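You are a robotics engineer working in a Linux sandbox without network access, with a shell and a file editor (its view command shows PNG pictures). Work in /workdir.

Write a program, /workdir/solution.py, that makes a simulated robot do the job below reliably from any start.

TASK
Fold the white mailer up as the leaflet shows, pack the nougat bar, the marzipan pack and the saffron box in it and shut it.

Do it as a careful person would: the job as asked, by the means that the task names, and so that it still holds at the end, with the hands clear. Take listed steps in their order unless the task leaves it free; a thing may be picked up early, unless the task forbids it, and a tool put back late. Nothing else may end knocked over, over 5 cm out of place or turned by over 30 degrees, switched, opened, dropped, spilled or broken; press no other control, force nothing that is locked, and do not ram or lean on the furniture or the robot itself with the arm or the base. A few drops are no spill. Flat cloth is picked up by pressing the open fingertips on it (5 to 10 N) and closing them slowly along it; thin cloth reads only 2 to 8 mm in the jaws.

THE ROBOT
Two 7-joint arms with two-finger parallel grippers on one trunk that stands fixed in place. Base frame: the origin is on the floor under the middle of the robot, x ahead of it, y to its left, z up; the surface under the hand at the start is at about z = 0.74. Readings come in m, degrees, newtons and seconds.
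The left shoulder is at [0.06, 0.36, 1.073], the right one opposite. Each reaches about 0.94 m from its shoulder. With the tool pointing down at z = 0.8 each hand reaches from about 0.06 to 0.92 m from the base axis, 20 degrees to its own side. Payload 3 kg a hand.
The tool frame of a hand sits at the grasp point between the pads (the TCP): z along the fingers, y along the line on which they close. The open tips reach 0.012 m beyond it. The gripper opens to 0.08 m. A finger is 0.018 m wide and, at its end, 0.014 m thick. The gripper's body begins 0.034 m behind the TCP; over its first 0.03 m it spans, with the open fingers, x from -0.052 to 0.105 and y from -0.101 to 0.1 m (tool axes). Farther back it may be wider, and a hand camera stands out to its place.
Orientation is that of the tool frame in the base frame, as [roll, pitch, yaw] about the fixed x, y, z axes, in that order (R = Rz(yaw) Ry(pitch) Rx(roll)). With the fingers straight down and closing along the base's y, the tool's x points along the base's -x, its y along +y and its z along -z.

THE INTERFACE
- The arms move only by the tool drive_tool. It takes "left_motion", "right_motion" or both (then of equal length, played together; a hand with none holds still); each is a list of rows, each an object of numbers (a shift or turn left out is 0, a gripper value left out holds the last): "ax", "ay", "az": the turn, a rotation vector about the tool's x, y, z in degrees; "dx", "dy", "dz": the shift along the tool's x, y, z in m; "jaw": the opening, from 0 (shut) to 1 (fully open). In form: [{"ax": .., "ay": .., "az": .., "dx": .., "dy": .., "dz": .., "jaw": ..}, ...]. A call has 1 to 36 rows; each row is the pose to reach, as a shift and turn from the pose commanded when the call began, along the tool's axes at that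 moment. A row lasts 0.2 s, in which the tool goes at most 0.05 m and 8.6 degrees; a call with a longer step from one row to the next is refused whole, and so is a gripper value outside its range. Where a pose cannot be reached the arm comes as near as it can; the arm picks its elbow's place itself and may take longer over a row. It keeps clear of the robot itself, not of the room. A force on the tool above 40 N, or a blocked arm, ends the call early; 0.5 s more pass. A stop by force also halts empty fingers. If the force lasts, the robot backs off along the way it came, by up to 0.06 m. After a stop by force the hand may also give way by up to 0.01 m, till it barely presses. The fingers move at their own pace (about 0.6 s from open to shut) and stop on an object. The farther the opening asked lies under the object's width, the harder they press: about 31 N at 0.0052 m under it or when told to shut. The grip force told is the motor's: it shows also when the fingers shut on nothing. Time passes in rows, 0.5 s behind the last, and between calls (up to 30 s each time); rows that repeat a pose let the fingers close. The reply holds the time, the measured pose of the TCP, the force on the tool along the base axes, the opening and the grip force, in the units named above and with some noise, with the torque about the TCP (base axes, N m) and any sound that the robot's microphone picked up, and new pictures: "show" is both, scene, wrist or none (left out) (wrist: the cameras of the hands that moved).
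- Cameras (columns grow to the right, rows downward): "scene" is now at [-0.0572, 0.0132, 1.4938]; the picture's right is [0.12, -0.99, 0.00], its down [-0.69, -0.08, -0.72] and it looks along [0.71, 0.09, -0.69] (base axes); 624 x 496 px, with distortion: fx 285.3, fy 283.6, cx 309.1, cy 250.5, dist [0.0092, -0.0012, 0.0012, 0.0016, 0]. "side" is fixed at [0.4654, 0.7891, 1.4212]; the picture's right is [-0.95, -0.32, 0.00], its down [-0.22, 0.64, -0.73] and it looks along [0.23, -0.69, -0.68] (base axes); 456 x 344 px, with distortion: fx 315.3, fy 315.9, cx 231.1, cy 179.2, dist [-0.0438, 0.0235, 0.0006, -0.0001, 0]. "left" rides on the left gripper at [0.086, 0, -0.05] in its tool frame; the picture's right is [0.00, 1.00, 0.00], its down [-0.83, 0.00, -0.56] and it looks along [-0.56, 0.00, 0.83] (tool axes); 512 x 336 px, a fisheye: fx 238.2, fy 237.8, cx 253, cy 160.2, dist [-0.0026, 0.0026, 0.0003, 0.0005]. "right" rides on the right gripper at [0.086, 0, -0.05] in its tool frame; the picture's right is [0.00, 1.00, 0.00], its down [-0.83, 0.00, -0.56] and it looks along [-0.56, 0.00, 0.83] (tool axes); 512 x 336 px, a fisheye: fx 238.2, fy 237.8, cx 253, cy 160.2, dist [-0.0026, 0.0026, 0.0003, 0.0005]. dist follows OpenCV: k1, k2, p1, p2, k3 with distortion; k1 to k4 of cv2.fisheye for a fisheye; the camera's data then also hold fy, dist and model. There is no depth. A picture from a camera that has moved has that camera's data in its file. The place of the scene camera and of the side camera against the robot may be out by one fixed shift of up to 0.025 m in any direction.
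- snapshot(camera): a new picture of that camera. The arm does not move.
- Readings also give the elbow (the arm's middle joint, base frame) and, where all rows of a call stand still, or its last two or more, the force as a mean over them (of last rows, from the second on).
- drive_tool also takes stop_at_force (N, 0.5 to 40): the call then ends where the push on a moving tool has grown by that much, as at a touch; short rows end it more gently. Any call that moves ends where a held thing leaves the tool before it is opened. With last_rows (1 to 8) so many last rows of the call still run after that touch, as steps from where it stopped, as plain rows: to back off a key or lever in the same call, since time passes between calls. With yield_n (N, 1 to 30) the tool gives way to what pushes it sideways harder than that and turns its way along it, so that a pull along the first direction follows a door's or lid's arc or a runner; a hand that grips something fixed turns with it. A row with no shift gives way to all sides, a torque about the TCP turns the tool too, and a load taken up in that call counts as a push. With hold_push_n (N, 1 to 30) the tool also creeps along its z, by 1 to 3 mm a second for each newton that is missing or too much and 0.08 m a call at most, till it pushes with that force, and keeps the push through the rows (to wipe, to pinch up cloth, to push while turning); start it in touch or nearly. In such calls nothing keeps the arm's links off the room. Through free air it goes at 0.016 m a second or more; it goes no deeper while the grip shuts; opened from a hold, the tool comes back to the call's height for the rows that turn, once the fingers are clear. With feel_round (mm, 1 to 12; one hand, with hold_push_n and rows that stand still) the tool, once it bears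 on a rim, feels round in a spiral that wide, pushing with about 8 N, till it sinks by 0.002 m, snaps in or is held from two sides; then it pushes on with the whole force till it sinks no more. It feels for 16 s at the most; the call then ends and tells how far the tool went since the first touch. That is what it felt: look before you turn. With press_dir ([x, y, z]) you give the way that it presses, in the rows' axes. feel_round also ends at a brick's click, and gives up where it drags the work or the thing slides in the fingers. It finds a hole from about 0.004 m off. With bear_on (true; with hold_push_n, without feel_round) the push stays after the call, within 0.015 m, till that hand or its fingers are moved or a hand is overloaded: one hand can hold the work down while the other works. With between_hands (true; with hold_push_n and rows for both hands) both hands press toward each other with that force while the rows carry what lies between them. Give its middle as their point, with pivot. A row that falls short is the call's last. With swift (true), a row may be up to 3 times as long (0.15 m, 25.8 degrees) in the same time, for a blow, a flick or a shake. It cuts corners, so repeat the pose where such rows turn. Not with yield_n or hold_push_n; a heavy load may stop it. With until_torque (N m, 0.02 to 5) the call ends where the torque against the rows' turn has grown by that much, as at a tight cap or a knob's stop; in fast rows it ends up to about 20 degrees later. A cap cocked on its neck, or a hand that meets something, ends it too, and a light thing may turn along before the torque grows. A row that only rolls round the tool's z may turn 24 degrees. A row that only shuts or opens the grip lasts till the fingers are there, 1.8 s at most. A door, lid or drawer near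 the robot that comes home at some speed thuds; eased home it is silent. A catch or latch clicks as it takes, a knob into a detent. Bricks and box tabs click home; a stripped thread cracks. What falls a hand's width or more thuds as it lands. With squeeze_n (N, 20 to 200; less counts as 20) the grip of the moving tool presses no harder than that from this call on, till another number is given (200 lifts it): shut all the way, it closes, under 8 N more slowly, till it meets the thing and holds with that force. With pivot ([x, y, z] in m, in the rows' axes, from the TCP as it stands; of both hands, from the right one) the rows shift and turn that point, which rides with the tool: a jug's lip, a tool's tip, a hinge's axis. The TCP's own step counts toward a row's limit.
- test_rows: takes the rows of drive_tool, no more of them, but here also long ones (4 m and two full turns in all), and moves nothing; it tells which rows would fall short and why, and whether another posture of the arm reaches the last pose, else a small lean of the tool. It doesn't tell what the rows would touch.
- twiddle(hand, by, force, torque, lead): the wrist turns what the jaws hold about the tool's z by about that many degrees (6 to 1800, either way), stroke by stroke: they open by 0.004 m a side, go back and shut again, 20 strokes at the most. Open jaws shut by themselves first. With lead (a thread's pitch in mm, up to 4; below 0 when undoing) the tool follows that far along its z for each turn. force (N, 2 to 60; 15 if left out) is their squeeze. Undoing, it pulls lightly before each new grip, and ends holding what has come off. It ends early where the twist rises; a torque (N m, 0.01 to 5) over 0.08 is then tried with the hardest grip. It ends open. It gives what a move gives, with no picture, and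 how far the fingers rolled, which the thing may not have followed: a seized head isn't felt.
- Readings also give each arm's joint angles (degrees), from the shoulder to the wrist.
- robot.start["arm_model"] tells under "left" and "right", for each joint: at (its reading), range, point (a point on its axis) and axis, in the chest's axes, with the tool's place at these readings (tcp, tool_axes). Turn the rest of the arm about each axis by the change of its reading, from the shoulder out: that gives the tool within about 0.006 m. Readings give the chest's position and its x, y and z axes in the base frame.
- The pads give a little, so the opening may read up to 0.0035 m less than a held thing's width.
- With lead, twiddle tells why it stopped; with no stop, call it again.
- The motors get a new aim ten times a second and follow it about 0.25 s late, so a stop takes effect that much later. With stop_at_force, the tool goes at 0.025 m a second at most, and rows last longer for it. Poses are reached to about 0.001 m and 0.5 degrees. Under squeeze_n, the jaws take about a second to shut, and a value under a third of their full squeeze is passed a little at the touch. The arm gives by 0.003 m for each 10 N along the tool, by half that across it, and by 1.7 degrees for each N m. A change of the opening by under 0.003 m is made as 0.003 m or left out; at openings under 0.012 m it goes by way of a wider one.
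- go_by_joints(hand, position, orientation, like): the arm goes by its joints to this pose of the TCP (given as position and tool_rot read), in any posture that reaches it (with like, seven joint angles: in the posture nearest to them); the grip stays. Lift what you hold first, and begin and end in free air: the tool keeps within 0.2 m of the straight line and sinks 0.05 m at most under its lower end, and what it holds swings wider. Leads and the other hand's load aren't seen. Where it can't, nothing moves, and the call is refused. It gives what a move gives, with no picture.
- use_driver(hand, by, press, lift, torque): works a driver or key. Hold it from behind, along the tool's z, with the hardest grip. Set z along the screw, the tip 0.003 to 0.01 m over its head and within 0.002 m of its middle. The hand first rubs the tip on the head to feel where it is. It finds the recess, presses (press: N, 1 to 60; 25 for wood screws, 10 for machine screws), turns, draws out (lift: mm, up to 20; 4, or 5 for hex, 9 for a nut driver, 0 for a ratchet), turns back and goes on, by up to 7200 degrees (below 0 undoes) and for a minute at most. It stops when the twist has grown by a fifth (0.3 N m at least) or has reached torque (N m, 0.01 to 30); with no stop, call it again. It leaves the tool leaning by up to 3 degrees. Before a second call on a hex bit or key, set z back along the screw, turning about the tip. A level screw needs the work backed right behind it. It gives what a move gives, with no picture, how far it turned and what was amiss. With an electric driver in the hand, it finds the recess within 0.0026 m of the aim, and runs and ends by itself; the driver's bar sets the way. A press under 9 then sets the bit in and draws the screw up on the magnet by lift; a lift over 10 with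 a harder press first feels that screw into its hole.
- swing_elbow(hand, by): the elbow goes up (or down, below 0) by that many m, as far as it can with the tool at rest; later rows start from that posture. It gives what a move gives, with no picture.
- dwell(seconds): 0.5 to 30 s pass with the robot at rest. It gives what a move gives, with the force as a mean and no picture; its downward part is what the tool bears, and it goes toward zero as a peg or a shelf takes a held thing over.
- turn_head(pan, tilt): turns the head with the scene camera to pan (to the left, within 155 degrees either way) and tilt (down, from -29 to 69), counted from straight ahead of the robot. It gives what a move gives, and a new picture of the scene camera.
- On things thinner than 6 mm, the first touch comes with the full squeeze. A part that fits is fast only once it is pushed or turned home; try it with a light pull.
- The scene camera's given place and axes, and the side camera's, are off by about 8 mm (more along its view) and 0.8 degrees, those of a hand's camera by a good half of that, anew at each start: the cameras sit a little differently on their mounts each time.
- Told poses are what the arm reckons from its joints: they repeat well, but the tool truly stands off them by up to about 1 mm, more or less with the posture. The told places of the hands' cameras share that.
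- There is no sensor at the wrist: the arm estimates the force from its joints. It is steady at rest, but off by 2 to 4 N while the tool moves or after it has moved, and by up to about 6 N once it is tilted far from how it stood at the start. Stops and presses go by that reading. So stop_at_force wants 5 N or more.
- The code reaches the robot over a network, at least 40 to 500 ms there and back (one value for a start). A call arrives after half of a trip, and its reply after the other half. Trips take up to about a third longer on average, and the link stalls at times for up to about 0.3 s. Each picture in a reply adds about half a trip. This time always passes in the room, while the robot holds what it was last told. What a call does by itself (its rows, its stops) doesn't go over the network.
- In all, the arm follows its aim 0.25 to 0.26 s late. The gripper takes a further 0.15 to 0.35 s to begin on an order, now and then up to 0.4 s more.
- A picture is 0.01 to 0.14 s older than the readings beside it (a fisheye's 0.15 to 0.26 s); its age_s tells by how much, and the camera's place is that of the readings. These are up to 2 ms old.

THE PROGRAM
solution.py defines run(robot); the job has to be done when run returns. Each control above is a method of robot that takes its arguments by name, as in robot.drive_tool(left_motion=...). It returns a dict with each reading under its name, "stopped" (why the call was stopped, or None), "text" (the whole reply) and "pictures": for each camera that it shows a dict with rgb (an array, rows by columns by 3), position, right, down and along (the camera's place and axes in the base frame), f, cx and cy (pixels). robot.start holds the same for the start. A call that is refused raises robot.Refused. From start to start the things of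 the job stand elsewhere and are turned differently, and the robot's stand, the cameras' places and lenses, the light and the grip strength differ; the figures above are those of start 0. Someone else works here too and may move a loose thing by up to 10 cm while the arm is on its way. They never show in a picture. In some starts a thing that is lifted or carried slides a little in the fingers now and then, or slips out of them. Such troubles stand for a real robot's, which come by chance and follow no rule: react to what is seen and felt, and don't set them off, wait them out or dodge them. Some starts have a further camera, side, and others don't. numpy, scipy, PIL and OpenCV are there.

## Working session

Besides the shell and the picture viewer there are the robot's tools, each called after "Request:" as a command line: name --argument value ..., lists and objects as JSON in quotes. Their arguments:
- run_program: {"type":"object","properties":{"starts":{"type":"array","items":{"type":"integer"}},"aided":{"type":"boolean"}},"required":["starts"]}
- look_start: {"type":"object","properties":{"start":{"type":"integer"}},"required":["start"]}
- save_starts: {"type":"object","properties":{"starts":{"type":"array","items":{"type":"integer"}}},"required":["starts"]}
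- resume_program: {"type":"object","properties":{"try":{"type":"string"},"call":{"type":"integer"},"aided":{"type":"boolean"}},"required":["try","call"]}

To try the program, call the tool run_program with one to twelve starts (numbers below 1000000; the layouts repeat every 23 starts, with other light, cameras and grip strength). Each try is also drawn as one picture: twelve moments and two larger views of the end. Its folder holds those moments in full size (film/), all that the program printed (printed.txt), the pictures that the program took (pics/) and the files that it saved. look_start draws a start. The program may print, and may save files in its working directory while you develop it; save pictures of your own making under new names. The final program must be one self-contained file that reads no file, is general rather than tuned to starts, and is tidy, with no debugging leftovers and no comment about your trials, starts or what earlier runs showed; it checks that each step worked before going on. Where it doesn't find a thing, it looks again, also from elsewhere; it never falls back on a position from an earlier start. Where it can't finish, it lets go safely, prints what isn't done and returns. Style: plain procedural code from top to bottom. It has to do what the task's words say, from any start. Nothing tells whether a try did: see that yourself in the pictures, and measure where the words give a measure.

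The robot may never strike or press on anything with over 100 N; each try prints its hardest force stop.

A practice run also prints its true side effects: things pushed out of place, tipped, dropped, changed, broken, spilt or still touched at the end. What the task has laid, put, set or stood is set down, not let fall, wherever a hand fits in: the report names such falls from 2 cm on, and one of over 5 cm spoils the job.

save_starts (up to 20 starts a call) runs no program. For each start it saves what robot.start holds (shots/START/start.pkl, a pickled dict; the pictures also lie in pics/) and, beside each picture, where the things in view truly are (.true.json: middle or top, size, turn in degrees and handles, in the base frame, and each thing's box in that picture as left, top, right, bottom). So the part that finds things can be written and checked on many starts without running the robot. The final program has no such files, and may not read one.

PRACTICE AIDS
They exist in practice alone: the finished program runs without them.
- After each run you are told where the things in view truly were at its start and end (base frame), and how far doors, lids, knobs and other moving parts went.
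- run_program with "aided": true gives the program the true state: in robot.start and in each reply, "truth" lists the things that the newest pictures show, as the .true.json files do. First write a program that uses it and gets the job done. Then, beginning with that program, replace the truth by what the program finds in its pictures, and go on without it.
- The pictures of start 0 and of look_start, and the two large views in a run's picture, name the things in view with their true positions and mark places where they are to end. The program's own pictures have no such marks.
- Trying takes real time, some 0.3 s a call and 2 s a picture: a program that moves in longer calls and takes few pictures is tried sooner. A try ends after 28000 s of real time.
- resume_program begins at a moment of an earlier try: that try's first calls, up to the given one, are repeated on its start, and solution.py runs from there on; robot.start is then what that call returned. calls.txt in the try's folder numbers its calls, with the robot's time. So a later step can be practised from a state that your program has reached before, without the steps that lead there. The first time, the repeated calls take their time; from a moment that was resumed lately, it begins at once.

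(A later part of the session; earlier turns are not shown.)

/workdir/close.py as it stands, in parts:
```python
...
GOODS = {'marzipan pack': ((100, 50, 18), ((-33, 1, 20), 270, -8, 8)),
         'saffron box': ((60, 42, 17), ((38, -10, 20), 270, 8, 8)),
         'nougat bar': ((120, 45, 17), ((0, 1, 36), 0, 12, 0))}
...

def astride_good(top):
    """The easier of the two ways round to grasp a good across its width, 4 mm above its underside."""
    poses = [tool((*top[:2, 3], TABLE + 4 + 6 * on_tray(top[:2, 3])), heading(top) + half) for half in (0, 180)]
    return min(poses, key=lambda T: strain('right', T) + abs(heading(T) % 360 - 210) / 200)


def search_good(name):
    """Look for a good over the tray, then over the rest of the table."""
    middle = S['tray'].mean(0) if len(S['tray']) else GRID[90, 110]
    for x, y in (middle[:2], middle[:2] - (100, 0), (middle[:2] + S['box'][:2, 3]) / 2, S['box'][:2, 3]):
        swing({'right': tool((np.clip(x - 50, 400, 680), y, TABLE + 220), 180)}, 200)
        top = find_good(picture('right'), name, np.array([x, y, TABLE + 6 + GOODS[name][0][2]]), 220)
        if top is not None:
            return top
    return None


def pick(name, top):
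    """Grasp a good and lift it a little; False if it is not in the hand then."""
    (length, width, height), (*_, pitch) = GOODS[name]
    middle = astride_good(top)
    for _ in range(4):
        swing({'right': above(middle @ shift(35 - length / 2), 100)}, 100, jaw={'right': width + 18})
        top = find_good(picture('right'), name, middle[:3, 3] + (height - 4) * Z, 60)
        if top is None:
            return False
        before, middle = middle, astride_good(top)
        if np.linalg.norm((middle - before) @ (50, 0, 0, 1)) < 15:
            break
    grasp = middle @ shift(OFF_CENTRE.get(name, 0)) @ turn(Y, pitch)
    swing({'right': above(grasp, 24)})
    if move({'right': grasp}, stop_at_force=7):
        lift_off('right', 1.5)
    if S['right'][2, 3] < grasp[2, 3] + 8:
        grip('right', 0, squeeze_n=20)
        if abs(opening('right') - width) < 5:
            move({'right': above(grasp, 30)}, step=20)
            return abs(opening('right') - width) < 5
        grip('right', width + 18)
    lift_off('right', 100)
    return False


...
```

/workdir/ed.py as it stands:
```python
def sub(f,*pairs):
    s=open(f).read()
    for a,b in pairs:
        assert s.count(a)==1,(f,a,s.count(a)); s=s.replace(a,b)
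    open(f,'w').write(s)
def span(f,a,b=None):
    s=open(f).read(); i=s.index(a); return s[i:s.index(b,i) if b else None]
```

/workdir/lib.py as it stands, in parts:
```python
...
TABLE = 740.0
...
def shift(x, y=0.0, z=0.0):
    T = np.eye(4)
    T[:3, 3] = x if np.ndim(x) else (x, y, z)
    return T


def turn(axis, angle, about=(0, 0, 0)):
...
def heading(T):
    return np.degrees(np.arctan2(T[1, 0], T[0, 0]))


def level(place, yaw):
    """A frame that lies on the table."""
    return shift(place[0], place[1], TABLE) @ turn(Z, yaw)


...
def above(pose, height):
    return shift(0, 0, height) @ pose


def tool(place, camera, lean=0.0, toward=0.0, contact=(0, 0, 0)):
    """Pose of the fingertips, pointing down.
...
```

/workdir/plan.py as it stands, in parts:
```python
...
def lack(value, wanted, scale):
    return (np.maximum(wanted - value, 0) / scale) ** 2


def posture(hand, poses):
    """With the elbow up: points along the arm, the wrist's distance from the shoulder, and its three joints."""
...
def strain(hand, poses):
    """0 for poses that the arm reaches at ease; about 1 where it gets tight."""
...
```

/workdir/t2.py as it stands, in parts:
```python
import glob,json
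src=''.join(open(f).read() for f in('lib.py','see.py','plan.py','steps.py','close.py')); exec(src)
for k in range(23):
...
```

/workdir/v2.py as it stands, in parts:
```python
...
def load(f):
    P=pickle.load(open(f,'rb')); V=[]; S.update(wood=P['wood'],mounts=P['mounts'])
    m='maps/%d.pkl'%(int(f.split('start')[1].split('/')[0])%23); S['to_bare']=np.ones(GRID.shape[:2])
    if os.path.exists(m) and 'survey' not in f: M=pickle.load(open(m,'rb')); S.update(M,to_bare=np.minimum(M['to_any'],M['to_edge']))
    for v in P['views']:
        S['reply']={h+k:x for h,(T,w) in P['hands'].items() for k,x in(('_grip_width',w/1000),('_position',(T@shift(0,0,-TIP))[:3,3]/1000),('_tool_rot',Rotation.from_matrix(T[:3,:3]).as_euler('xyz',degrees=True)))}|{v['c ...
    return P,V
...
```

```bash
cd /workdir && python3 - <<'E'
from ed import sub,span
s=open('close.py').read()
a=s.index('def astride_good'); b=s.index('def search_good')
s=s[:a]+'''def astride_good(top):
    """The easiest grasp across a good's width, 4 mm above its underside; the hand leans only to reach far."""
    options = []
    for half, pitch, roll in product((0, 180), range(-21, 22, 7), (-5, 0, 5)):
        pose = tool((*top[:2, 3], TABLE + 4 + 6 * on_tray(top[:2, 3])), heading(top) + half) @ turn(X, roll) @ turn(Y, pitch)
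        awkward = abs(heading(pose) % 360 - 210) / 200 + abs(pitch) / 12 + abs(roll) / 6
        options.append((strain('right', pose) + awkward, pose))
    return min(options, key=lambda option: option[0])[1]


'''+s[b:]
open('close.py','w').write(s)
sub('close.py',("above(middle @ shift(35 - length / 2), 100)}, 100,","middle @ shift(35 - length / 2, 0, -100)}, 100,"))
E
cat > t3.py <<'E'
import glob,json
src=''.join(open(f).read() for f in('lib.py','see.py','plan.py','steps.py','close.py')); exec(src)
on_tray=lambda p:True
for k in range(23):
    th={}
    for f in glob.glob('shots/%d/pics/*.true.json'%k)+glob.glob('shots/%d/*.true.json'%k):
        J=json.load(open(f)); J=J if isinstance(J,list) else J.get('things') or J.get('truth')
        for t in J: th[t['name']]=t
    for n in GOODS:
        c=np.array(th[n]['centre'])*1000; T=astride_good(level(c,th[n]['yaw'])); V=T@shift(35-GOODS[n][0][0]/2,0,-100)
        if T[2,2]>-0.9999 or strain('right',T)>0.2 or strain('right',V)>0.2: print(k,n,round(heading(T)),np.degrees(np.arcsin(T[2,:2])).round(),'span',posture('right',T)[1].round(),posture('right',V)[1].round(),strain('right',T).round(1),strain('right',V).round(1))
E
python3 t3.py
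```

```text
1 marzipan pack -86 [0. 0.] span 450.0 441.0 0.3 0.0
1 saffron box -86 [0. 5.] span 386.0 382.0 0.3 0.0
2 saffron box -85 [0. 5.] span 394.0 391.0 0.3 0.0
4 marzipan pack -105 [0. 0.] span 447.0 442.0 0.3 0.0
4 saffron box -105 [7. 0.] span 392.0 382.0 0.3 0.0
10 nougat bar 138 [-21.   5.] span 698.0 673.0 0.7 0.0
11 nougat bar 138 [7. 0.] span 444.0 464.0 0.0 0.0
12 nougat bar -70 [0. 0.] span 421.0 412.0 0.7 0.0
14 marzipan pack 170 [7. 0.] span 420.0 430.0 0.0 0.0
14 saffron box 170 [7. 0.] span 373.0 366.0 0.3 0.0
16 marzipan pack -121 [7. 0.] span 443.0 450.0 0.0 0.0
16 nougat bar -121 [7. 0.] span 385.0 401.0 0.3 0.0
18 saffron box -78 [0. 5.] span 408.0 405.0 0.1 0.0
20 marzipan pack -159 [7. 0.] span 441.0 457.0 0.0 0.0
20 saffron box -159 [7. 0.] span 422.0 419.0 0.0 0.0
20 nougat bar -159 [0. 0.] span 449.0 460.0 0.3 0.0
21 marzipan pack -131 [7. 0.] span 415.0 430.0 0.0 0.0
21 saffron box -131 [0. 0.] span 429.0 413.0 0.5 0.0
21 nougat bar -131 [7. 0.] span 391.0 417.0 0.1 0.0
```

```bash
cd /workdir && python3 - <<'E'
s=open('close.py').read()
a=s.index('def astride_good'); b=s.index('def search_good')
s=s[:a]+'''def astride_good(top):
    """The easier way round to grasp a good across its width, 4 mm above its underside; the hand leans only to reach far."""
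    poses = [tool((*top[:2, 3], TABLE + 4 + 6 * on_tray(top[:2, 3])), heading(top) + half) for half in (0, 180)]
    pose = min(poses, key=lambda T: min(strain('right', T), 5) + abs(heading(T) % 360 - 210) / 200)
    leans = [(pose @ turn(X, roll) @ turn(Y, pitch), abs(roll) / 6 + abs(pitch) / 12)
             for roll in (-5, 0, 5) for pitch in range(-24, 25, 4)]
    return min(leans, key=lambda lean: lack(-posture('right', lean[0])[1], -698, 4) + lean[1])[0]


'''+s[b:]
open('close.py','w').write(s)
E
python3 t3.py | grep -v "\[0. 0.\]"; ./mk "goods=True"
```

```text
10 nougat bar 138 [-20.   5.] span 699.0 675.0 0.7 0.0
```

Request:
run_program --starts '[56,60,38,41]' --aided true

```text
start 56: the program ran to its end; ended at 682 s after 305 calls; force stops 0; side effects: none; picture: runs/105_start56/film.png
truly, at the start (base frame, m): white mailer middle [0.677, 0.221, 0.741], turned -47.0 degrees; nougat bar middle [0.84, -0.095, 0.754], turned -40.0 degrees; white mailer inside top [0.68, 0.224, 0.743], turned -47.0 degrees; marzipan pack middle [0.785, -0.16, 0.755], turned -40.0 degrees; saffron box middle [0.73, -0.224, 0.754], turned -40.0 degrees; white mailer left front ear middle [0.53, 0.249, 0.741], turned to -0.0 degrees (shut 90.0, open 0.0); white mailer front wall middle [0.611, 0.16, 0.741], turned to 0.0 degrees (shut 90.0, open 0.0); white mailer left outer wall middle [0.587, 0.318, 0.741], turned to -0.0 degrees (shut 90.0, open 0.0); white mailer left wall top middle [0.562, 0.345, 0.741], turned to -0.0 degrees (shut 90.0, open 0.0); white mailer left inner wall middle [0.538, 0.371, 0.741], turned to 0.0 degrees (shut 90.0, open 0.0); white mailer left back ear middle [0.66, 0.369, 0.741], turned to 0.0 degrees (shut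 90.0, open 0.0); white mailer right front ear middle [0.694, 0.073, 0.741], turned to -0.0 degrees (shut 90.0, open 0.0); white mailer back wall middle [0.743, 0.282, 0.741], turned to -0.0 degrees (shut 90.0, open 0.0); white mailer right outer wall middle [0.767, 0.124, 0.741], turned to -0.0 degrees (shut 90.0, open 0.0); white mailer right wall top middle [0.792, 0.097, 0.741], turned to 0.0 degrees (shut 90.0, open 0.0); white mailer left lid wing middle [0.732, 0.424, 0.741], turned to 0.0 degrees (shut 90.0, open 0.0)
truly, at the end (base frame, m): white mailer middle [0.577, 0.101, 0.741], turned -92.0 degrees; nougat bar middle [0.582, 0.1, 0.769], turned 87.0 degrees; white mailer inside top [0.581, 0.101, 0.743], turned -92.0 degrees; marzipan pack middle [0.58, 0.136, 0.752], turned -3.0 degrees; saffron box middle [0.568, 0.062, 0.751], turned -1.0 degrees; white mailer right wall top middle [0.574, 0.006, 0.808], turned to 92.8 degrees (shut 90.0, open 0.0); white mailer lid middle [0.577, 0.101, 0.807], turned to 90.6 degrees (shut 90.0, open 0.0); white mailer right lid wing middle [0.575, 0.014, 0.782], turned to 89.1 degrees (shut 90.0, open 0.0); white mailer right inner wall middle [0.574, 0.01, 0.775], turned to 86.6 degrees (shut 90.0, open 0.0); white mailer right outer wall middle [0.574, 0.003, 0.775], turned to 89.6 degrees (shut 90.0, open 0.0); white mailer right front ear middle [0.542, 0.007, 0.774], turned to 89.5 degrees (shut 90.0, open 0.0); white mailer right back ear middle [0.605, 0.005, 0.773], turned to 89.5 degrees (shut 90.0, open 0.0); white mailer tuck flap middle [0.523, 0.103, 0.775], turned to 89.0 degrees (shut 90.0, open 0.0); white mailer front wall middle [0.52, 0.103, 0.775], turned to 89.2 degrees (shut 90.0, open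 0.0); white mailer back wall middle [0.633, 0.1, 0.775], turned to 91.1 degrees (shut 90.0, open 0.0); white mailer left wall top middle [0.58, 0.197, 0.808], turned to 90.6 degrees (shut 90.0, open 0.0)
truly, parts that move: white mailer left front ear turns from 90 (shut) to 0 (open) degrees: -0 at the start, -40.5 to 166.4 on the way, 89.5 at the end; white mailer front wall turns from 90 (shut) to 0 (open) degrees: 0 at the start, 0 to 152.9 on the way, 89.2 at the end; white mailer left outer wall turns from 90 (shut) to 0 (open) degrees: -0 at the start, -0.3 to 90.4 on the way, 89.6 at the end; white mailer left wall top turns from 90 (shut) to 0 (open) degrees: -0 at the start, -0 to 90.6 on the way, 90.6 at the end; white mailer left inner wall turns from 90 (shut) to 0 (open) degrees: 0 at the start, 0 to 109.6 on the way, 88.8 at the end; white mailer left back ear turns from 90 (shut) to 0 (open) degrees: 0 at the start, 0 to 120.5 on the way, 89.5 at the end; white mailer right front ear turns from 90 (shut) to 0 (open) degrees: -0 at the start, -40.5 to 172 on the way, 89.5 at the end; white mailer back wall turns from 90 (shut) to 0 (open) degrees: -0 at the start, -0 to 92.2 on the way, 91.1 at the end

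start 60: the program ran to its end; ended at 534 s after 283 calls; force stops 0; side effects: parcel lid is still touched; picture: runs/105_start60/film.png
truly, at the start (base frame, m): white mailer middle [0.574, 0.239, 0.741], turned 25.0 degrees; nougat bar middle [0.481, -0.03, 0.754], turned -10.0 degrees; white mailer inside top [0.573, 0.242, 0.743], turned 25.0 degrees; marzipan pack middle [0.466, -0.114, 0.755], turned -10.0 degrees; saffron box middle [0.452, -0.198, 0.754], turned -10.0 degrees; goods tray middle [0.466, -0.114, 0.746], turned -10.0 degrees; white mailer back wall middle [0.536, 0.32, 0.741], turned to -0.0 degrees (shut 90.0, open 0.0); white mailer left back ear middle [0.428, 0.268, 0.741], turned to 0.0 degrees (shut 90.0, open 0.0); white mailer lid middle [0.499, 0.4, 0.741], turned to -0.0 degrees (shut 90.0, open 0.0); white mailer left lid wing middle [0.398, 0.353, 0.741], turned to 0.0 degrees (shut 90.0, open 0.0); white mailer left outer wall middle [0.454, 0.183, 0.741], turned to -0.0 degrees (shut 90.0, open 0.0); white mailer left wall top middle [0.421, 0.167, 0.741], turned to 0.0 degrees (shut 90.0, open 0.0); white mailer left front ear middle [0.503, 0.108, 0.741], turned to -0.0 degrees (shut 90.0, open 0.0); white mailer right back ear middle [0.646, 0.37, 0.741], turned to 0.0 degrees (shut 90.0, open 0.0); white mailer tuck flap middle [0.463, 0.477, 0.741], turned to -0.0 degrees (shut 90.0, open 0.0); white mailer left inner wall middle [0.388, 0.152, 0.741], turned to 0.0 degrees (shut 90.0, open 0.0)
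truly, at the end (base frame, m): white mailer middle [0.448, 0.181, 0.741], turned -89.0 degrees; nougat bar middle [0.455, 0.179, 0.769], turned 90.0 degrees; white mailer inside top [0.452, 0.182, 0.743], turned -89.0 degrees; marzipan pack middle [0.45, 0.216, 0.752], turned 2.0 degrees; saffron box middle [0.441, 0.145, 0.751], turned 0.0 degrees; white mailer left lid wing middle [0.444, 0.269, 0.829], turned to 88.2 degrees (shut 90.0, open 0.0); white mailer left wall top middle [0.446, 0.277, 0.809], turned to 90.2 degrees (shut 90.0, open 0.0); white mailer left outer wall middle [0.446, 0.28, 0.775], turned to 89.6 degrees (shut 90.0, open 0.0); white mailer left inner wall middle [0.446, 0.273, 0.776], turned to 89.2 degrees (shut 90.0, open 0.0); white mailer left back ear middle [0.476, 0.277, 0.773], turned to 89.5 degrees (shut 90.0, open 0.0); white mailer left front ear middle [0.414, 0.276, 0.774], turned to 89.5 degrees (shut 90.0, open 0.0); white mailer lid middle [0.463, 0.182, 0.847], turned to 45.0 degrees (shut 90.0, open 0.0); white mailer tuck flap middle [0.399, 0.181, 0.866], turned to 80.4 degrees (shut 90.0, open 0.0); white mailer back wall middle [0.503, 0.183, 0.775], turned to 91.1 degrees (shut 90.0, open 0.0); white mailer front wall middle [0.391, 0.18, 0.775], turned to 89.5 degrees (shut 90.0, open 0.0); white mailer right lid wing middle [0.447, 0.094, 0.829], turned to 88.2 degrees (shut 90.0, open 0.0)
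truly, parts that move: white mailer back wall turns from 90 (shut) to 0 (open) degrees: -0 at the start, -0 to 91.1 on the way, 91.1 at the end; white mailer left back ear turns from 90 (shut) to 0 (open) degrees: 0 at the start, 0 to 119.2 on the way, 89.5 at the end; white mailer lid turns from 90 (shut) to 0 (open) degrees: -0 at the start, -90.7 to 45.2 on the way, 45 at the end; white mailer left lid wing turns from 90 (shut) to 0 (open) degrees: 0 at the start, -2 to 93.5 on the way, 88.2 at the end; white mailer left outer wall turns from 90 (shut) to 0 (open) degrees: -0 at the start, -0 to 90.4 on the way, 89.6 at the end; white mailer left wall top turns from 90 (shut) to 0 (open) degrees: 0 at the start, 0 to 92.9 on the way, 90.2 at the end; white mailer left front ear turns from 90 (shut) to 0 (open) degrees: -0 at the start, -37.2 to 160.7 on the way, 89.5 at the end; white mailer right back ear turns from 90 (shut) to 0 (open) degrees: 0 at the start, 0 to 172 on the way, 89.5 at the end

start 38: the program ran to its end; ended at 629 s after 292 calls; force stops 0; side effects: none; picture: runs/105_start38/film.png
truly, at the start (base frame, m): white mailer middle [0.531, 0.216, 0.741], turned -63.0 degrees; nougat bar middle [0.679, -0.17, 0.754], turned -121.0 degrees; white mailer inside top [0.534, 0.218, 0.743], turned -63.0 degrees; marzipan pack middle [0.606, -0.126, 0.755], turned -121.0 degrees; saffron box middle [0.534, -0.082, 0.754], turned -121.0 degrees; white mailer left outer wall middle [0.471, 0.334, 0.741], turned to -0.0 degrees (shut 90.0, open 0.0); white mailer left front ear middle [0.397, 0.283, 0.741], turned to -0.0 degrees (shut 90.0, open 0.0); white mailer front wall middle [0.45, 0.175, 0.741], turned to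 0.0 degrees (shut 90.0, open 0.0); white mailer left wall top middle [0.454, 0.366, 0.741], turned to 0.0 degrees (shut 90.0, open 0.0); white mailer left back ear middle [0.555, 0.363, 0.741], turned to 0.0 degrees (shut 90.0, open 0.0); white mailer back wall middle [0.611, 0.257, 0.741], turned to -0.0 degrees (shut 90.0, open 0.0); white mailer left inner wall middle [0.438, 0.399, 0.741], turned to 0.0 degrees (shut 90.0, open 0.0); goods tray middle [0.606, -0.126, 0.746], turned -121.0 degrees; white mailer right front ear middle [0.506, 0.069, 0.741], turned to -0.0 degrees (shut 90.0, open 0.0); white mailer right outer wall middle [0.59, 0.098, 0.741], turned to -0.0 degrees (shut 90.0, open 0.0); white mailer left lid wing middle [0.639, 0.396, 0.741], turned to 0.0 degrees (shut 90.0, open 0.0)
truly, at the end (base frame, m): white mailer middle [0.52, 0.187, 0.741], turned -83.0 degrees; white mailer inside top [0.524, 0.187, 0.743], turned -83.0 degrees; marzipan pack middle [0.518, 0.221, 0.752], turned -175.0 degrees; saffron box middle [0.52, 0.147, 0.751], turned -172.0 degrees; white mailer left wall top middle [0.508, 0.281, 0.809], turned to 90.4 degrees (shut 90.0, open 0.0); white mailer lid middle [0.52, 0.187, 0.806], turned to 91.1 degrees (shut 90.0, open 0.0); white mailer left lid wing middle [0.511, 0.274, 0.782], turned to 89.1 degrees (shut 90.0, open 0.0); white mailer left inner wall middle [0.509, 0.278, 0.776], turned to 89.0 degrees (shut 90.0, open 0.0); white mailer left outer wall middle [0.508, 0.285, 0.775], turned to 89.6 degrees (shut 90.0, open 0.0); white mailer left front ear middle [0.477, 0.277, 0.774], turned to 89.5 degrees (shut 90.0, open 0.0); white mailer left back ear middle [0.539, 0.285, 0.773], turned to 89.5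 degrees (shut 90.0, open 0.0); white mailer tuck flap middle [0.466, 0.18, 0.774], turned to 88.5 degrees (shut 90.0, open 0.0); white mailer front wall middle [0.463, 0.18, 0.775], turned to 89.3 degrees (shut 90.0, open 0.0); white mailer back wall middle [0.575, 0.194, 0.775], turned to 91.1 degrees (shut 90.0, open 0.0); white mailer right wall top middle [0.531, 0.092, 0.808], turned to 92.4 degrees (shut 90.0, open 0.0); white mailer right lid wing middle [0.532, 0.1, 0.782], turned to 89.1 degrees (shut 90.0, open 0.0)
truly, parts that move: white mailer left outer wall turns from 90 (shut) to 0 (open) degrees: -0 at the start, -0 to 90.4 on the way, 89.6 at the end; white mailer left front ear turns from 90 (shut) to 0 (open) degrees: -0 at the start, -35.5 to 162.5 on the way, 89.5 at the end; white mailer front wall turns from 90 (shut) to 0 (open) degrees: 0 at the start, 0 to 151.6 on the way, 89.3 at the end; white mailer left wall top turns from 90 (shut) to 0 (open) degrees: 0 at the start, 0 to 97.8 on the way, 90.4 at the end; white mailer left back ear turns from 90 (shut) to 0 (open) degrees: 0 at the start, 0 to 122.4 on the way, 89.5 at the end; white mailer back wall turns from 90 (shut) to 0 (open) degrees: -0 at the start, -0 to 91.5 on the way, 91.1 at the end; white mailer left inner wall turns from 90 (shut) to 0 (open) degrees: 0 at the start, 0 to 109.4 on the way, 89 at the end; white mailer right front ear turns from 90 (shut) to 0 (open) degrees: -0 at the start, -35.5 to 171.1 on the way, 89.5 at the end

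start 41: the program ran to its end; ended at 269 s after 116 calls; force stops 1, the hardest at 50 N; side effects: parcel flap is still touched; parcel left roll is still touched; parcel left inner is still touched; picture: runs/105_start41/film.png
truly, at the start (base frame, m): white mailer middle [0.581, 0.266, 0.741], turned -57.0 degrees; nougat bar middle [0.676, -0.208, 0.754], turned -78.0 degrees; white mailer inside top [0.584, 0.268, 0.743], turned -57.0 degrees; marzipan pack middle [0.593, -0.225, 0.755], turned -78.0 degrees; saffron box middle [0.51, -0.243, 0.754], turned -78.0 degrees; goods tray middle [0.593, -0.225, 0.746], turned -78.0 degrees; white mailer front wall middle [0.506, 0.218, 0.741], turned to 0.0 degrees (shut 90.0, open 0.0); white mailer left front ear middle [0.442, 0.319, 0.741], turned to -0.0 degrees (shut 90.0, open 0.0); white mailer left outer wall middle [0.51, 0.377, 0.741], turned to -0.0 degrees (shut 90.0, open 0.0); white mailer right front ear middle [0.571, 0.117, 0.741], turned to -0.0 degrees (shut 90.0, open 0.0); white mailer left wall top middle [0.49, 0.408, 0.741], turned to 0.0 degrees (shut 90.0, open 0.0); white mailer right outer wall middle [0.652, 0.155, 0.741], turned to -0.0 degrees (shut 90.0, open 0.0); white mailer back wall middle [0.657, 0.315, 0.741], turned to -0.0 degrees (shut 90.0, open 0.0); white mailer right inner wall middle [0.692, 0.093, 0.741], turned to 0.0 degrees (shut 90.0, open 0.0); white mailer left inner wall middle [0.47, 0.439, 0.741], turned to 0.0 degrees (shut 90.0, open 0.0); white mailer left back ear middle [0.591, 0.415, 0.741], turned to 0.0 degrees (shut 90.0, open 0.0)
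truly, at the end (base frame, m): white mailer middle [0.563, 0.021, 0.742], turned -15.0 degrees; nougat bar middle [0.676, -0.208, 0.754], turned -78.0 degrees; white mailer inside top [0.564, 0.025, 0.743], turned -15.0 degrees; marzipan pack middle [0.593, -0.225, 0.755], turned -78.0 degrees; saffron box middle [0.51, -0.243, 0.754], turned -78.0 degrees; white mailer left inner wall middle [0.505, 0.036, 0.817], turned to 9.9 degrees (shut 90.0, open 0.0); white mailer left wall top middle [0.471, 0.045, 0.81], turned to 70.0 degrees (shut 90.0, open 0.0); white mailer tuck flap middle [0.584, 0.106, 0.944], turned to 4.5 degrees (shut 90.0, open 0.0); white mailer left back ear middle [0.478, 0.075, 0.773], turned to 89.5 degrees (shut 90.0, open 0.0); white mailer left outer wall middle [0.468, 0.046, 0.775], turned to 89.8 degrees (shut 90.0, open 0.0); white mailer left lid wing middle [0.472, 0.116, 0.861], turned to -1.5 degrees (shut 90.0, open 0.0); white mailer left front ear middle [0.462, 0.013, 0.775], turned to 89.5 degrees (shut 90.0, open 0.0); white mailer lid middle [0.58, 0.088, 0.862], turned to -16.4 degrees (shut 90.0, open 0.0); white mailer back wall middle [0.577, 0.075, 0.775], turned to 91.6 degrees (shut 90.0, open 0.0); white mailer front wall middle [0.548, -0.035, 0.775], turned to 86.4 degrees (shut 90.0, open 0.0); white mailer right lid wing middle [0.688, 0.06, 0.862], turned to 0.1 degrees (shut 90.0, open 0.0)
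truly, parts that move: white mailer front wall turns from 90 (shut) to 0 (open) degrees: 0 at the start, 0 to 152.9 on the way, 86.4 at the end; white mailer left front ear turns from 90 (shut) to 0 (open) degrees: -0 at the start, -39.5 to 161.5 on the way, 89.5 at the end; white mailer left outer wall turns from 90 (shut) to 0 (open) degrees: -0 at the start, -0 to 90.4 on the way, 89.8 at the end; white mailer right front ear turns from 90 (shut) to 0 (open) degrees: -0 at the start, -39.5 to -0 on the way, -20.5 at the end; white mailer left wall top turns from 90 (shut) to 0 (open) degrees: 0 at the start, -2.1 to 70.3 on the way, 70 at the end; white mailer right outer wall turns from 90 (shut) to 0 (open) degrees: -0 at the start, -0 to 5.2 on the way, 1 at the end; white mailer back wall turns from 90 (shut) to 0 (open) degrees: -0 at the start, -0 to 92.3 on the way, 91.6 at the end; white mailer right inner wall turns from 90 (shut) to 0 (open) degrees: 0 at the start, 0 to 0.4 on the way, 0.3 at the end
```

```bash
cd /workdir; cat > mv <<'E'
#!/bin/bash
# mv RUN N : last N moves, terse
tail -${2:-8} runs/$1*/moves.txt | sed -E 's/\[ *-?[0-9]+( +-?[0-9]+){6}\]//g; s/ +/ /g' | cut -c1-${3:-230}
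E
chmod +x mv; tail -9 runs/105_start60/log.txt | cut -c1-260; grep slide runs/105_start60/log.txt | tr '\n' ';'; ./mv 105_start60 6; tail -2 runs/105_start60/moves.txt | grep -o -E '\[ *-?[0-9]+( +-?[0-9]+){6}\]'; echo; tail -9 runs/105_start41/log.txt | cut -c1-260; ./mv 105_start41 12; tail -3 runs/105_start41/moves.txt | grep -o -E '\[ *-?[0-9]+( +-?[0-9]+){6}\]';  grep -E "good|end" runs/105_start56/log.txt runs/105_start38/log.txt | cut -c1-200
```

```text
225 good nougat bar 0.81 [481 -30 754] (array([2.2, 1.9]), 1)
227 good nougat bar 0.80 [481 -30 754] (array([2.3, 0.9]), 1)
238 lay_in ok 103/132 was [-1  0] -1 err [-0.5 -0. ] -0.7   FW=89 L=-58(-5) 
245 lay_in ok 96/96 was [0 0] -1 err [-0.9  1.7] -0.2   FW=89 L=-58(-5) 
249 pinch_wings ok 170/183 was [-1  2] -0 err [-0.4  1.4] -0.2   L=-58 TF=53(+3) 
259 fold_wings ok 87/102 was [-2 -1] -1 err [-0.3 -0.9] -0.7    
272 tuck_wings ok 67/91 was [ 0 -4] -0 err [-0.6 -0.3] -0.8    
280 TROUBLE in shut_lid right hand out of reach, approached as far as the arm can: row 9 (row 9: the arm would meet the other arm; short by 0.012 m and 4.0 degrees)
283 end l[-89   7  95] F[0 1 1] w40 r[ 54 -20 214] F[ 0 -1  1] w40 box [1 1 0] [0 0 0] | FW=90 L=45 TF=80 lW=88 rW=88 mar[-34   3  12] saf[36 -7 11] nou[ 3  7 29]
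31 slide [498 188] -30;74 slide [560 270] -65;90 slide [505 150] 15;133 slide [544 174] 100;142 slide [544 174] 100;175 slide [438 184] -90;275 tuck_wings/shut_lid l[-89 55 139] F[-2 -3 -1] w46 r[ 89 54 140] F[1 1 1] w46 
276 tuck_wings/shut_lid l[-85 54 139] F[-2 -1 0] w40 r[ 85 54 140] F[ 0 -1 -1] w41 
277 tuck_wings/shut_lid l[-85 7 95] F[-2 -3 -2] w40 r[85 7 96] F[3 1 4] w41 
278 tuck_wings/shut_lid l[-89 7 95] F[ 0 -1 -2] w40 r[88 7 95] F[-2 0 2] w40 
279 leave_wing/shut_lid l[-89 8 95] F[ 0 0 -2] w40 r[155 7 140] F[0 1 1] w40 
280 swing/tuck_flap l[-89 7 95] F[0 1 1] w40 r[ 54 -20 214] F[ 0 -1 1] w40 
[  80   65  -83  146   98  106 -188]
[-43  64  69 136 -60  15 -59]
[  80   65  -83  146   98  106 -188]
[-15  33  70 122 -48  39 -16]

74 slide [620 138] -75
79 fold_left_ears ok 140/145 was [-1  0] 0 err [-0.9  1.3] -0.1   FW=90 
89 ears_in ok 109/136 was [-1  2] -0 err [1.1 1.3] -0.1   FW=90 lFE=84(-3) lBE=63(-5) 
90 slide [565  30] -15
94 prebend_left ok 163/169 was [2 1] -0 err [-0.9  0.8] -0.3   FW=90 lFE=84(-3) lBE=63(-5) 
99 take_flap ok 135/154 was [1 2] -0 err [ 1.9 -0.3] 0.1 tilt [0 2] est 0  FW=90 L=-38(+3) 
107 close_left_side ok 81/103 was [ 1 -1] 1 err [8.8 8.8] -1.3 tilt [1 1] est 0  BW=71(+3) L=-28 lO=21 
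113 TROUBLE in close_left_side stopped in row 3 (right hand): the force on the tool passed its limit at 50 N (the readings are from after the stop); the commanded pose is now the measured one
116 end l[ 31  74 207] F[0 1 2] w3 r[-77  -3  76] F[-3 -1  6] w50 box [ -5 -17   0] [0 0 2] | FW=86 L=-16 TF=4 lT=70 lI=10
100 take_flap/close_left_side l[ 40 213 81] F[-1 -1 2] w79 r[ 69 -56 46] F[-3 -2 11] w3 
101 take_flap/close_left_side l[ 45 180 167] F[-2 -1 1] w80 r[ 69 -56 46] F[-3 -2 10] w3 
102 grip/take_flap l[ 45 180 167] F[-1 -2 2] w3 r[ 68 -56 45] F[-3 -3 10] w3 
103 grip/let_go l[ 46 180 167] F[-2 -2 2] w3 r[ 68 -56 45] F[ 0 -1 2] w30 
104 back_off/let_go l[ 46 180 168] F[-2 -2 2] w3 r[ 81 -58 90] F[-2 -1 2] w30 
105 swing/close_left_side l[ 45 180 168] F[-2 0 1] w3 r[-262 -5 99] F[0 0 1] w0 
108 close_left_side/play l[ 31 173 169] F[ 2 -1 3] w3 r[-244 -5 -29] F[-4 -1 2] w0 
109 raise_side/close_left_side l[ 30 172 167] F[ 1 -1 2] w3 r[-107 -4 119] F[-2 0 3] w0 
110 close_left_side/play l[ 30 74 208] F[2 1 5] w3 r[-107 -5 119] F[-1 0 2] w0 
111 roll_in/close_left_side l[ 30 73 208] F[0 0 4] w3 r[-138 -4 110] F[-1 2 2] w50 
112 roll_in/close_left_side l[ 30 73 207] F[3 1 3] w3 r[-78 -3 77] F[ -8 -11 32] w50 
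113 roll_in/close_left_side l[ 31 74 207] F[0 1 2] w3 r[-77 -3 76] F[-3 -1 6] w50 stopped in row 3 (right hand): the force on the tool passed its limit at 50 N (the readings are from after the stop); the commanded pose is now the 
[ 15  24   8 102   9  62   2]
[ 70  22 -19 126 -15  28  -8]
[ 15  24   8 102   9  62   2]
[ 62  30 -17 121 -10  24 -17]
[ 15  24   8 102   9  62   2]
[ 58  30 -13 120  -7  26 -21]
runs/105_start56/log.txt:94 prebend_left ok 213/217 was [1 1] -0 err [-0.2  0.1] -0.3   FW=90 lFE=86(-3) lBE=61(-4) 
runs/105_start56/log.txt:184 pack_goods ok 69/73 was [ 0 -1] 0 err [1.9 0.2] 0.1   FW=89 L=-56 rT=93(-3) rI=86(+4) 
runs/105_start56/log.txt:188 good marzipan pack 0.54 [ 785 -160  755] (array([-3.2, -2.6]), -2)
runs/105_start56/log.txt:190 good marzipan pack 0.80 [ 785 -160  755] (array([0.7, 0.6]), 1)
runs/105_start56/log.txt:210 good saffron box 0.62 [ 730 -224  754] (array([11.4, -2.1]), 88)
runs/105_start56/log.txt:212 good saffron box 0.74 [ 730 -224  754] (array([0.4, 1. ]), 2)
runs/105_start56/log.txt:214 good saffron box 0.78 [ 730 -224  754] (array([ 2. , -0.2]), -2)
runs/105_start56/log.txt:233 good nougat bar 0.60 [843 -92 754] (array([0.4, 1.7]), 0)
runs/105_start56/log.txt:235 good nougat bar 0.70 [843 -92 754] (array([-0. ,  0.7]), -2)
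runs/105_start56/log.txt:305 end l[-399  -70  280] F[ 1  0 -1] w40 r[ 90 -12 215] F[0 1 0] w0 box [ 1 -1  0] [0 0 0] | FW=89 L=91 TF=89 rI=87 rW=89 mar[-35   2  12] saf[39 -8 11] nou[ 1  5 29]
runs/105_start38/log.txt:94 prebend_left ok 161/167 was [ 2 -1] 0 err [ 0.8 -1.6] -0.1   FW=90 lFE=84(-4) 
runs/105_start38/log.txt:175 pack_goods ok 80/84 was [0 2] 0 err [0.8 0.3] 0.0   FW=89 L=-55 rI=87(+3) 
runs/105_start38/log.txt:179 good marzipan pack 0.54 [ 606 -126  755] (array([-3.3, -1.4]), -4)
runs/105_start38/log.txt:181 good marzipan pack 0.72 [ 606 -126  755] (array([-1.1, -0.1]), 1)
runs/105_start38/log.txt:201 good saffron box 0.74 [534 -82 754] (array([0.5, 2.1]), 0)
runs/105_start38/log.txt:203 good saffron box 0.75 [534 -82 754] (array([ 0.9, -0.6]), 0)
runs/105_start38/log.txt:220 good nougat bar 0.75 [ 679 -170  754] (array([-0.3,  1.5]), -2)
runs/105_start38/log.txt:222 good nougat bar 0.76 [ 679 -170  754] (array([ 0.1, -1.1]), 0)
runs/105_start38/log.txt:292 end l[-90 -11 215] F[0 0 0] w0 r[511 -62 281] F[0 0 0] w40 box [-1 -1  0] [0 0 0] | FW=89 L=91 TF=88 lW=89 rW=89 mar[-34   2  12] saf[40 -5 11] nou[ 3  5 29]
```

```bash
cd /workdir && ls runs/105_start41/film runs/105_start41/pics | tail -22 | tr '\n' ' '; python3 - <<'E'
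import cv2,glob,numpy as np
ims=[]
for r in ('41','60'):
    P=sorted(glob.glob('runs/105_start%s/pics/*.png'%r))[-3:]; print(P)
    ims.append(np.hstack([cv2.resize(cv2.imread(p),(520,380)) for p in P]))
cv2.imwrite('m.png',np.vstack(ims))
E
```

```text
116_left.json 116_left.png 117_right.json 117_right.png 118_scene.json 118_scene.png 121_left.json 121_left.png 122_right.json 122_right.png 123_scene.json 123_scene.png 131_right.json 131_right.png 132_scene.json 132_scene.png 140_scene.json 140_scene.png 141_left.json 141_left.png 142_right.json 142_right.png ['runs/105_start41/pics/140_scene.png', 'runs/105_start41/pics/141_left.png', 'runs/105_start41/pics/142_right.png']
['runs/105_start60/pics/313_scene.png', 'runs/105_start60/pics/314_left.png', 'runs/105_start60/pics/315_right.png']
```

View /workdir/m.png

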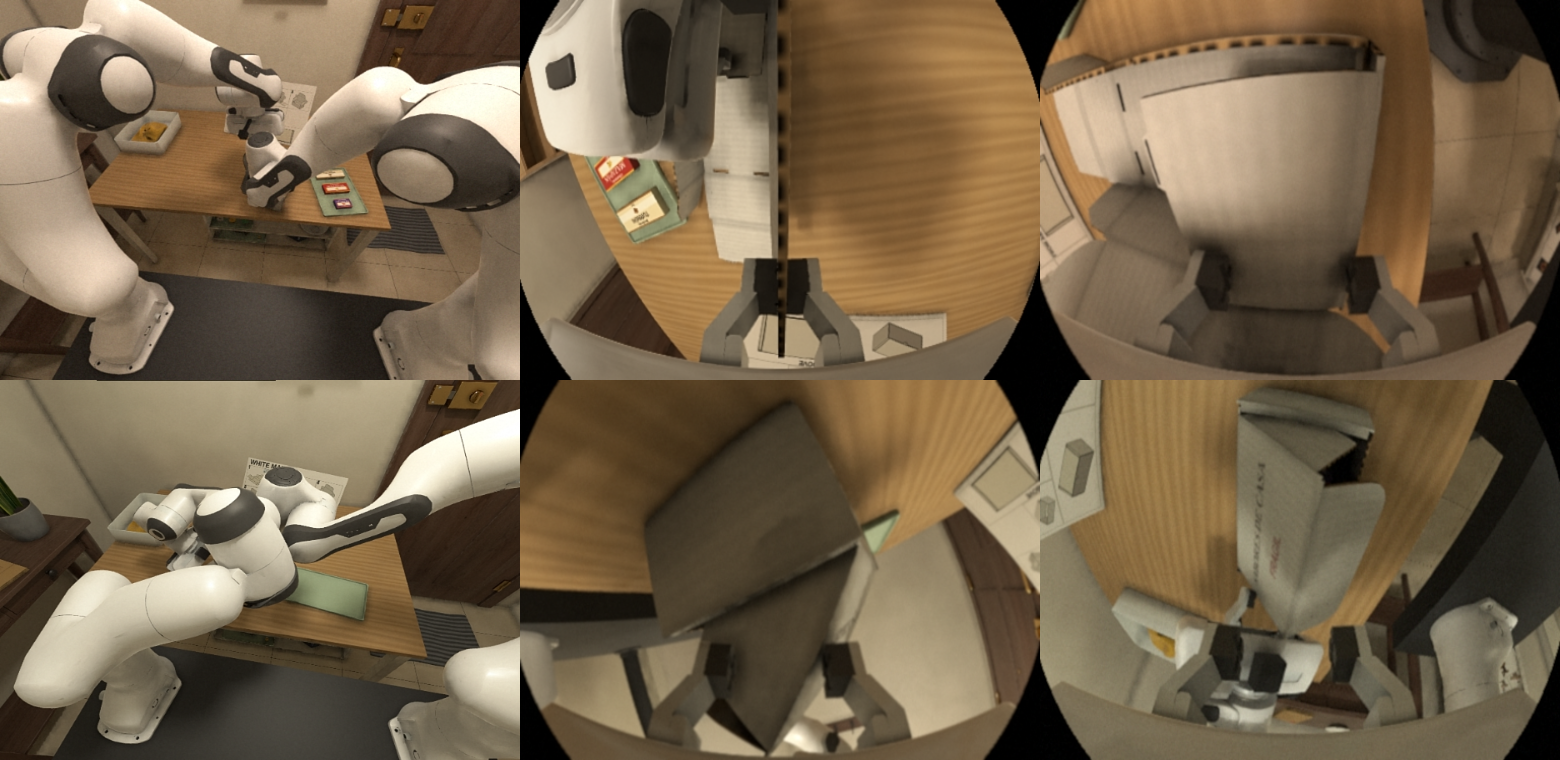

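```bash
cd /workdir && for f in runs/09[6-9]*/log.txt runs/10[1-5]*/log.txt; do echo -n "${f:5:11} "; grep -E "take_flap|close_left_side " $f | head -2 | sed -E 's/^[0-9]+ (take_flap|close_left_side) //; s/tilt.*//; s/FW=.*//; s/L=.*//; s/BW=.*//; s/ +/ /g' | tr '\n' '|'; echo; done; grep -E "pinch_wings|fold_wings|crush|tuck|leave_wing|pack_goods" runs/105_start60/moves.txt | awk '{print}' | sed -E 's/F\[[^]]*\]//g; s/ +/ /g' | cut -c1-170
```

```text
096_start10 ok 147/184 was [ 3 -1] -0 err [ 2.5 -0.4] -0.2 |ok 95/152 was [2 0] 1 err [-3. 1.2] 0.5 |
096_start14 
096_start2/ ok 143/188 was [2 3] -0 err [ 5.6 -3.1] 0.7 |ok 100/155 was [ 5 -2] 1 err [0.5 1.5] 0.1 |
096_start8/ ok 138/187 was [1 1] 0 err [ 3.9 -0.9] 0.3 |ok 90/139 was [ 3 -1] 0 err [0.4 2.3] 0.3 |
097_start10 ok 137/189 was [ 3 -2] -0 err [ 2.6 -1.5] 0.2 |ok 91/152 was [ 2 -2] 1 err [-3. 0.7] 0.3 |
097_start11 
097_start14 ok 159/185 was [2 0] -1 err [ 1.4 -1. ] -0.1 |ok 126/142 was [1 0] 0 err [-0.2 1.4] 0.6 |
097_start16 
098_start11 ok 140/158 was [ 0 -1] -0 err [ 5.4 -1.7] 0.2 |ok 86/101 was [ 5 -2] 1 err [1.5 1.9] 0.3 |
098_start12 ok 132/147 was [0 0] -0 err [ 1.7 -1.4] 0.1 |ok 106/115 was [1 0] 0 err [1.9 4.7] -0.4 |
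098_start17 
098_start37 
098_start6/ 
099_start1/ ok 138/159 was [ 2 -1] -0 err [ 3.1 -0.9] 0.0 |ok 93/112 was [ 2 -1] 1 err [2.7 4.8] -0.4 |
099_start16 ok 141/163 was [0 0] -1 err [ 4.9 -1.9] 0.1 |ok 98/110 was [ 5 -1] 0 err [1. 3.6] -0.0 |
099_start17 
099_start6/ ok 125/165 was [ 1 -3] 0 err [ 3.5 -0.8] -0.1 |ok 92/109 was [ 3 -1] 1 err [7.9 3.3] 0.5 |
101_start0/ ok 153/164 was [1 0] -0 err [ 1.3 -0.4] -0.1 |ok 101/115 was [1 0] 0 err [1.2 2.4] 0.4 |
101_start17 ok 142/162 was [ 2 -1] 0 err [ 5.7 -2.4] 0.4 |ok 96/115 was [ 4 -2] 1 err [3.8 4.8] -0.5 |
101_start3/ ok 138/149 was [2 1] -1 err [ 2.3 -0.9] 0.1 |ok 92/109 was [1 0] 1 err [3.2 5.2] -0.5 |
101_start4/ ok 137/153 was [ 1 -1] -0 err [ 2.9 -0.4] -0.2 |ok 78/103 was [2 0] 1 err [-0.3 2.5] 0.3 |
102_start13 ok 147/163 was [ 3 -1] -0 err [ 3. -1.6] -0.1 |ok 71/105 was [ 2 -2] 1 err [ 1.9 -0.2] 0.2 |
102_start5/ ok 142/161 was [ 2 -1] -0 err [ 4.9 -2.5] 0.5 |ok 91/112 was [ 5 -2] 1 err [1.9 3.2] -0.1 |
102_start7/ ok 139/155 was [ 1 -1] 0 err [ 2.9 -1.1] 0.1 |ok 83/98 was [ 2 -1] 1 err [2.4 4.7] -0.5 |
102_start9/ ok 134/149 was [ 1 -2] -0 err [ 2.8 -1.5] -0.2 |ok 91/116 was [2 0] 0 err [4.4 6. ] -0.6 |
103_start5/ 
104_start27 ok 143/149 was [-1 -1] -0 err [ 0.5 -0.4] -0.3 |ok 97/104 was [1 1] 0 err [-0.6 1.7] -0.2 |
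104_start29 ok 152/159 was [0 0] -0 err [ 0.7 -1.2] -0.1 |ok 106/111 was [ 1 -1] 0 err [-1.4 1.4] 0.0 |
104_start33 ok 142/151 was [ 1 -2] -0 err [ 2.9 -1.9] 0.3 |ok 65/82 was [ 2 -2] 1 err [1.6 1.7] 0.3 |
104_start34 ok 137/165 was [ 2 -1] -0 err [ 5.7 -1.9] 0.4 |ok 74/103 was [ 5 -2] 1 err [3.9 2.7] -0.0 |
105_start38 ok 142/153 was [2 0] -0 err [ 1.7 -1.3] -0.2 |ok 75/106 was [ 1 -1] 0 err [ 0.6 -0.1] 0.4 |
105_start41 ok 135/154 was [1 2] -0 err [ 1.9 -0.3] 0.1 |ok 81/103 was [ 1 -1] 1 err [8.8 8.8] -1.3 |
105_start56 ok 123/148 was [ 2 -1] -0 err [ 2.3 -2.1] 0.4 |ok 62/73 was [ 2 -2] 1 err [2.6 2.6] 0.5 |
105_start60 ok 125/148 was [2 0] -1 err [ 2.2 -0.5] -0.5 |ok 110/134 was [1 1] 1 err [5.1 9. ] -0.1 |
183 pack_goods/play l[ 14 -5 166] w24 r[511 83 280] w30 [-72 45 96 147 -58 56 68] [ 16 -12 -12 138 -3 54 6] 
184 travel/pack_goods l[-301 100 269] w24 r[511 82 280] w30 [ 38 -9 -51 132 -8 54 -58] [ 16 -12 -12 138 -3 54 6] 
246 swing/pinch_wings l[-169 133 213] w80 r[168 133 212] w80 [ 19 32 -41 105 55 106 -112] [ -2 32 28 105 53 64 -84] 
250 pinch_wings/fold_wings l[-113 90 114] w80 r[115 90 114] w80 [ 23 35 -36 116 60 94 -120] [ 3 41 30 108 57 51 -90] 
251 grip_both/pinch_wings l[-114 89 115] w3 r[114 90 115] w3 [ 23 36 -36 116 60 94 -119] [ 3 41 30 108 57 51 -90] 
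252 fold_wings/play l[-114 83 121] w3 r[114 77 124] w3 [ 52 57 -71 120 81 114 -134] [ 68 33 -37 118 95 58 -98] 
253 fold_wings/play l[-114 79 123] w3 r[110 69 130] w3 [ 58 56 -75 127 86 110 -128] [ -8 38 56 126 49 -3 -63] 
254 fold_wings/play l[-105 46 129] w3 r[106 48 132] w3 [ 98 69 -87 161 129 88 -109] [ 18 32 32 136 20 -33 -22] 
256 let_go_both/fold_wings l[-143 13 176] w40 r[142 14 177] w40 [ 100 71 -100 167 117 94 -110] [ 10 20 39 148 17 -31 -16] 
260 crush_flap/play l[-167 -7 207] w40 r[141 12 236] w64 [ 99 73 -108 169 108 100 -111] [ 1 7 47 150 11 -20 -6] 
261 crush_flap/play l[-168 -7 207] w40 r[ -1 77 239] w64 [ 99 73 -108 169 108 100 -111] [ 26 38 32 81 -21 67 -30] 
262 crush_flap/play l[-168 -7 207] w40 r[ 0 71 161] w64 [ 99 73 -108 169 108 100 -111] [ 26 42 30 86 -23 58 -28] 
263 crush_flap/play l[-167 -7 207] w40 r[ 0 50 145] w44 [ 99 73 -108 169 108 100 -111] [ 27 41 30 91 -24 55 -26] 
264 crush_flap/play l[-168 -7 207] w40 r[ 1 54 144] w32 [ 99 73 -108 169 108 100 -111] [ 27 42 30 90 -24 56 -27] 
265 crush_flap/play l[-168 -7 207] w40 r[ 0 59 144] w23 [ 99 73 -108 169 108 100 -111] [ 27 42 30 89 -24 56 -27] 
266 crush_flap/play l[-167 -7 207] w40 r[ 0 43 145] w56 [ 99 73 -108 169 108 100 -111] [ 27 40 30 92 -24 54 -26] 
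267 crush_flap/play l[-168 -7 207] w40 r[ 0 44 223] w56 [ 99 73 -108 169 108 100 -111] [ 26 34 33 90 -20 62 -28] 
268 crush_flap/play l[-168 -7 207] w40 r[141 11 177] w56 [ 99 73 -108 169 108 100 -111] [ 15 18 33 148 11 -30 -10] 
269 swing/tuck_wings l[-175 52 139] w46 r[175 52 139] w46 [ 58 64 -84 132 86 118 -155] [-48 75 71 131 -54 22 -36] 
273 tuck_wings/shut_lid l[-139 53 139] w46 r[140 53 139] w46 [ 63 64 -84 134 90 116 -151] [-42 75 70 128 -54 19 -33] 
274 tuck_wings/shut_lid l[-94 54 140] w46 r[ 93 53 140] w46 [ 70 62 -84 136 93 114 -146] [-33 74 69 122 -53 17 -30] 
275 tuck_wings/shut_lid l[-89 55 139] w46 r[ 89 54 140] w46 [ 66 64 -82 129 87 118 -154] [-34 84 75 117 -48 32 -46] 
276 tuck_wings/shut_lid l[-85 54 139] w40 r[ 85 54 140] w41 [ 63 65 -80 121 80 122 -163] [-31 84 76 110 -36 44 -64] 
277 tuck_wings/shut_lid l[-85 7 95] w40 r[85 7 96] w41 [ 80 65 -83 146 98 106 -187] [-25 65 59 125 -63 8 -53] 
278 tuck_wings/shut_lid l[-89 7 95] w40 r[88 7 95] w40 [ 80 65 -83 146 98 106 -188] [-25 65 60 126 -63 8 -53] 
279 leave_wing/shut_lid l[-89 8 95] w40 r[155 7 140] w40 [ 80 65 -83 146 98 106 -188] [-43 64 69 136 -60 15 -59] 
280 swing/tuck_flap l[-89 7 95] w40 r[ 54 -20 214] w40 [ 80 65 -83 146 98 106 -188] [-15 33 70 122 -48 39 -16] 
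```

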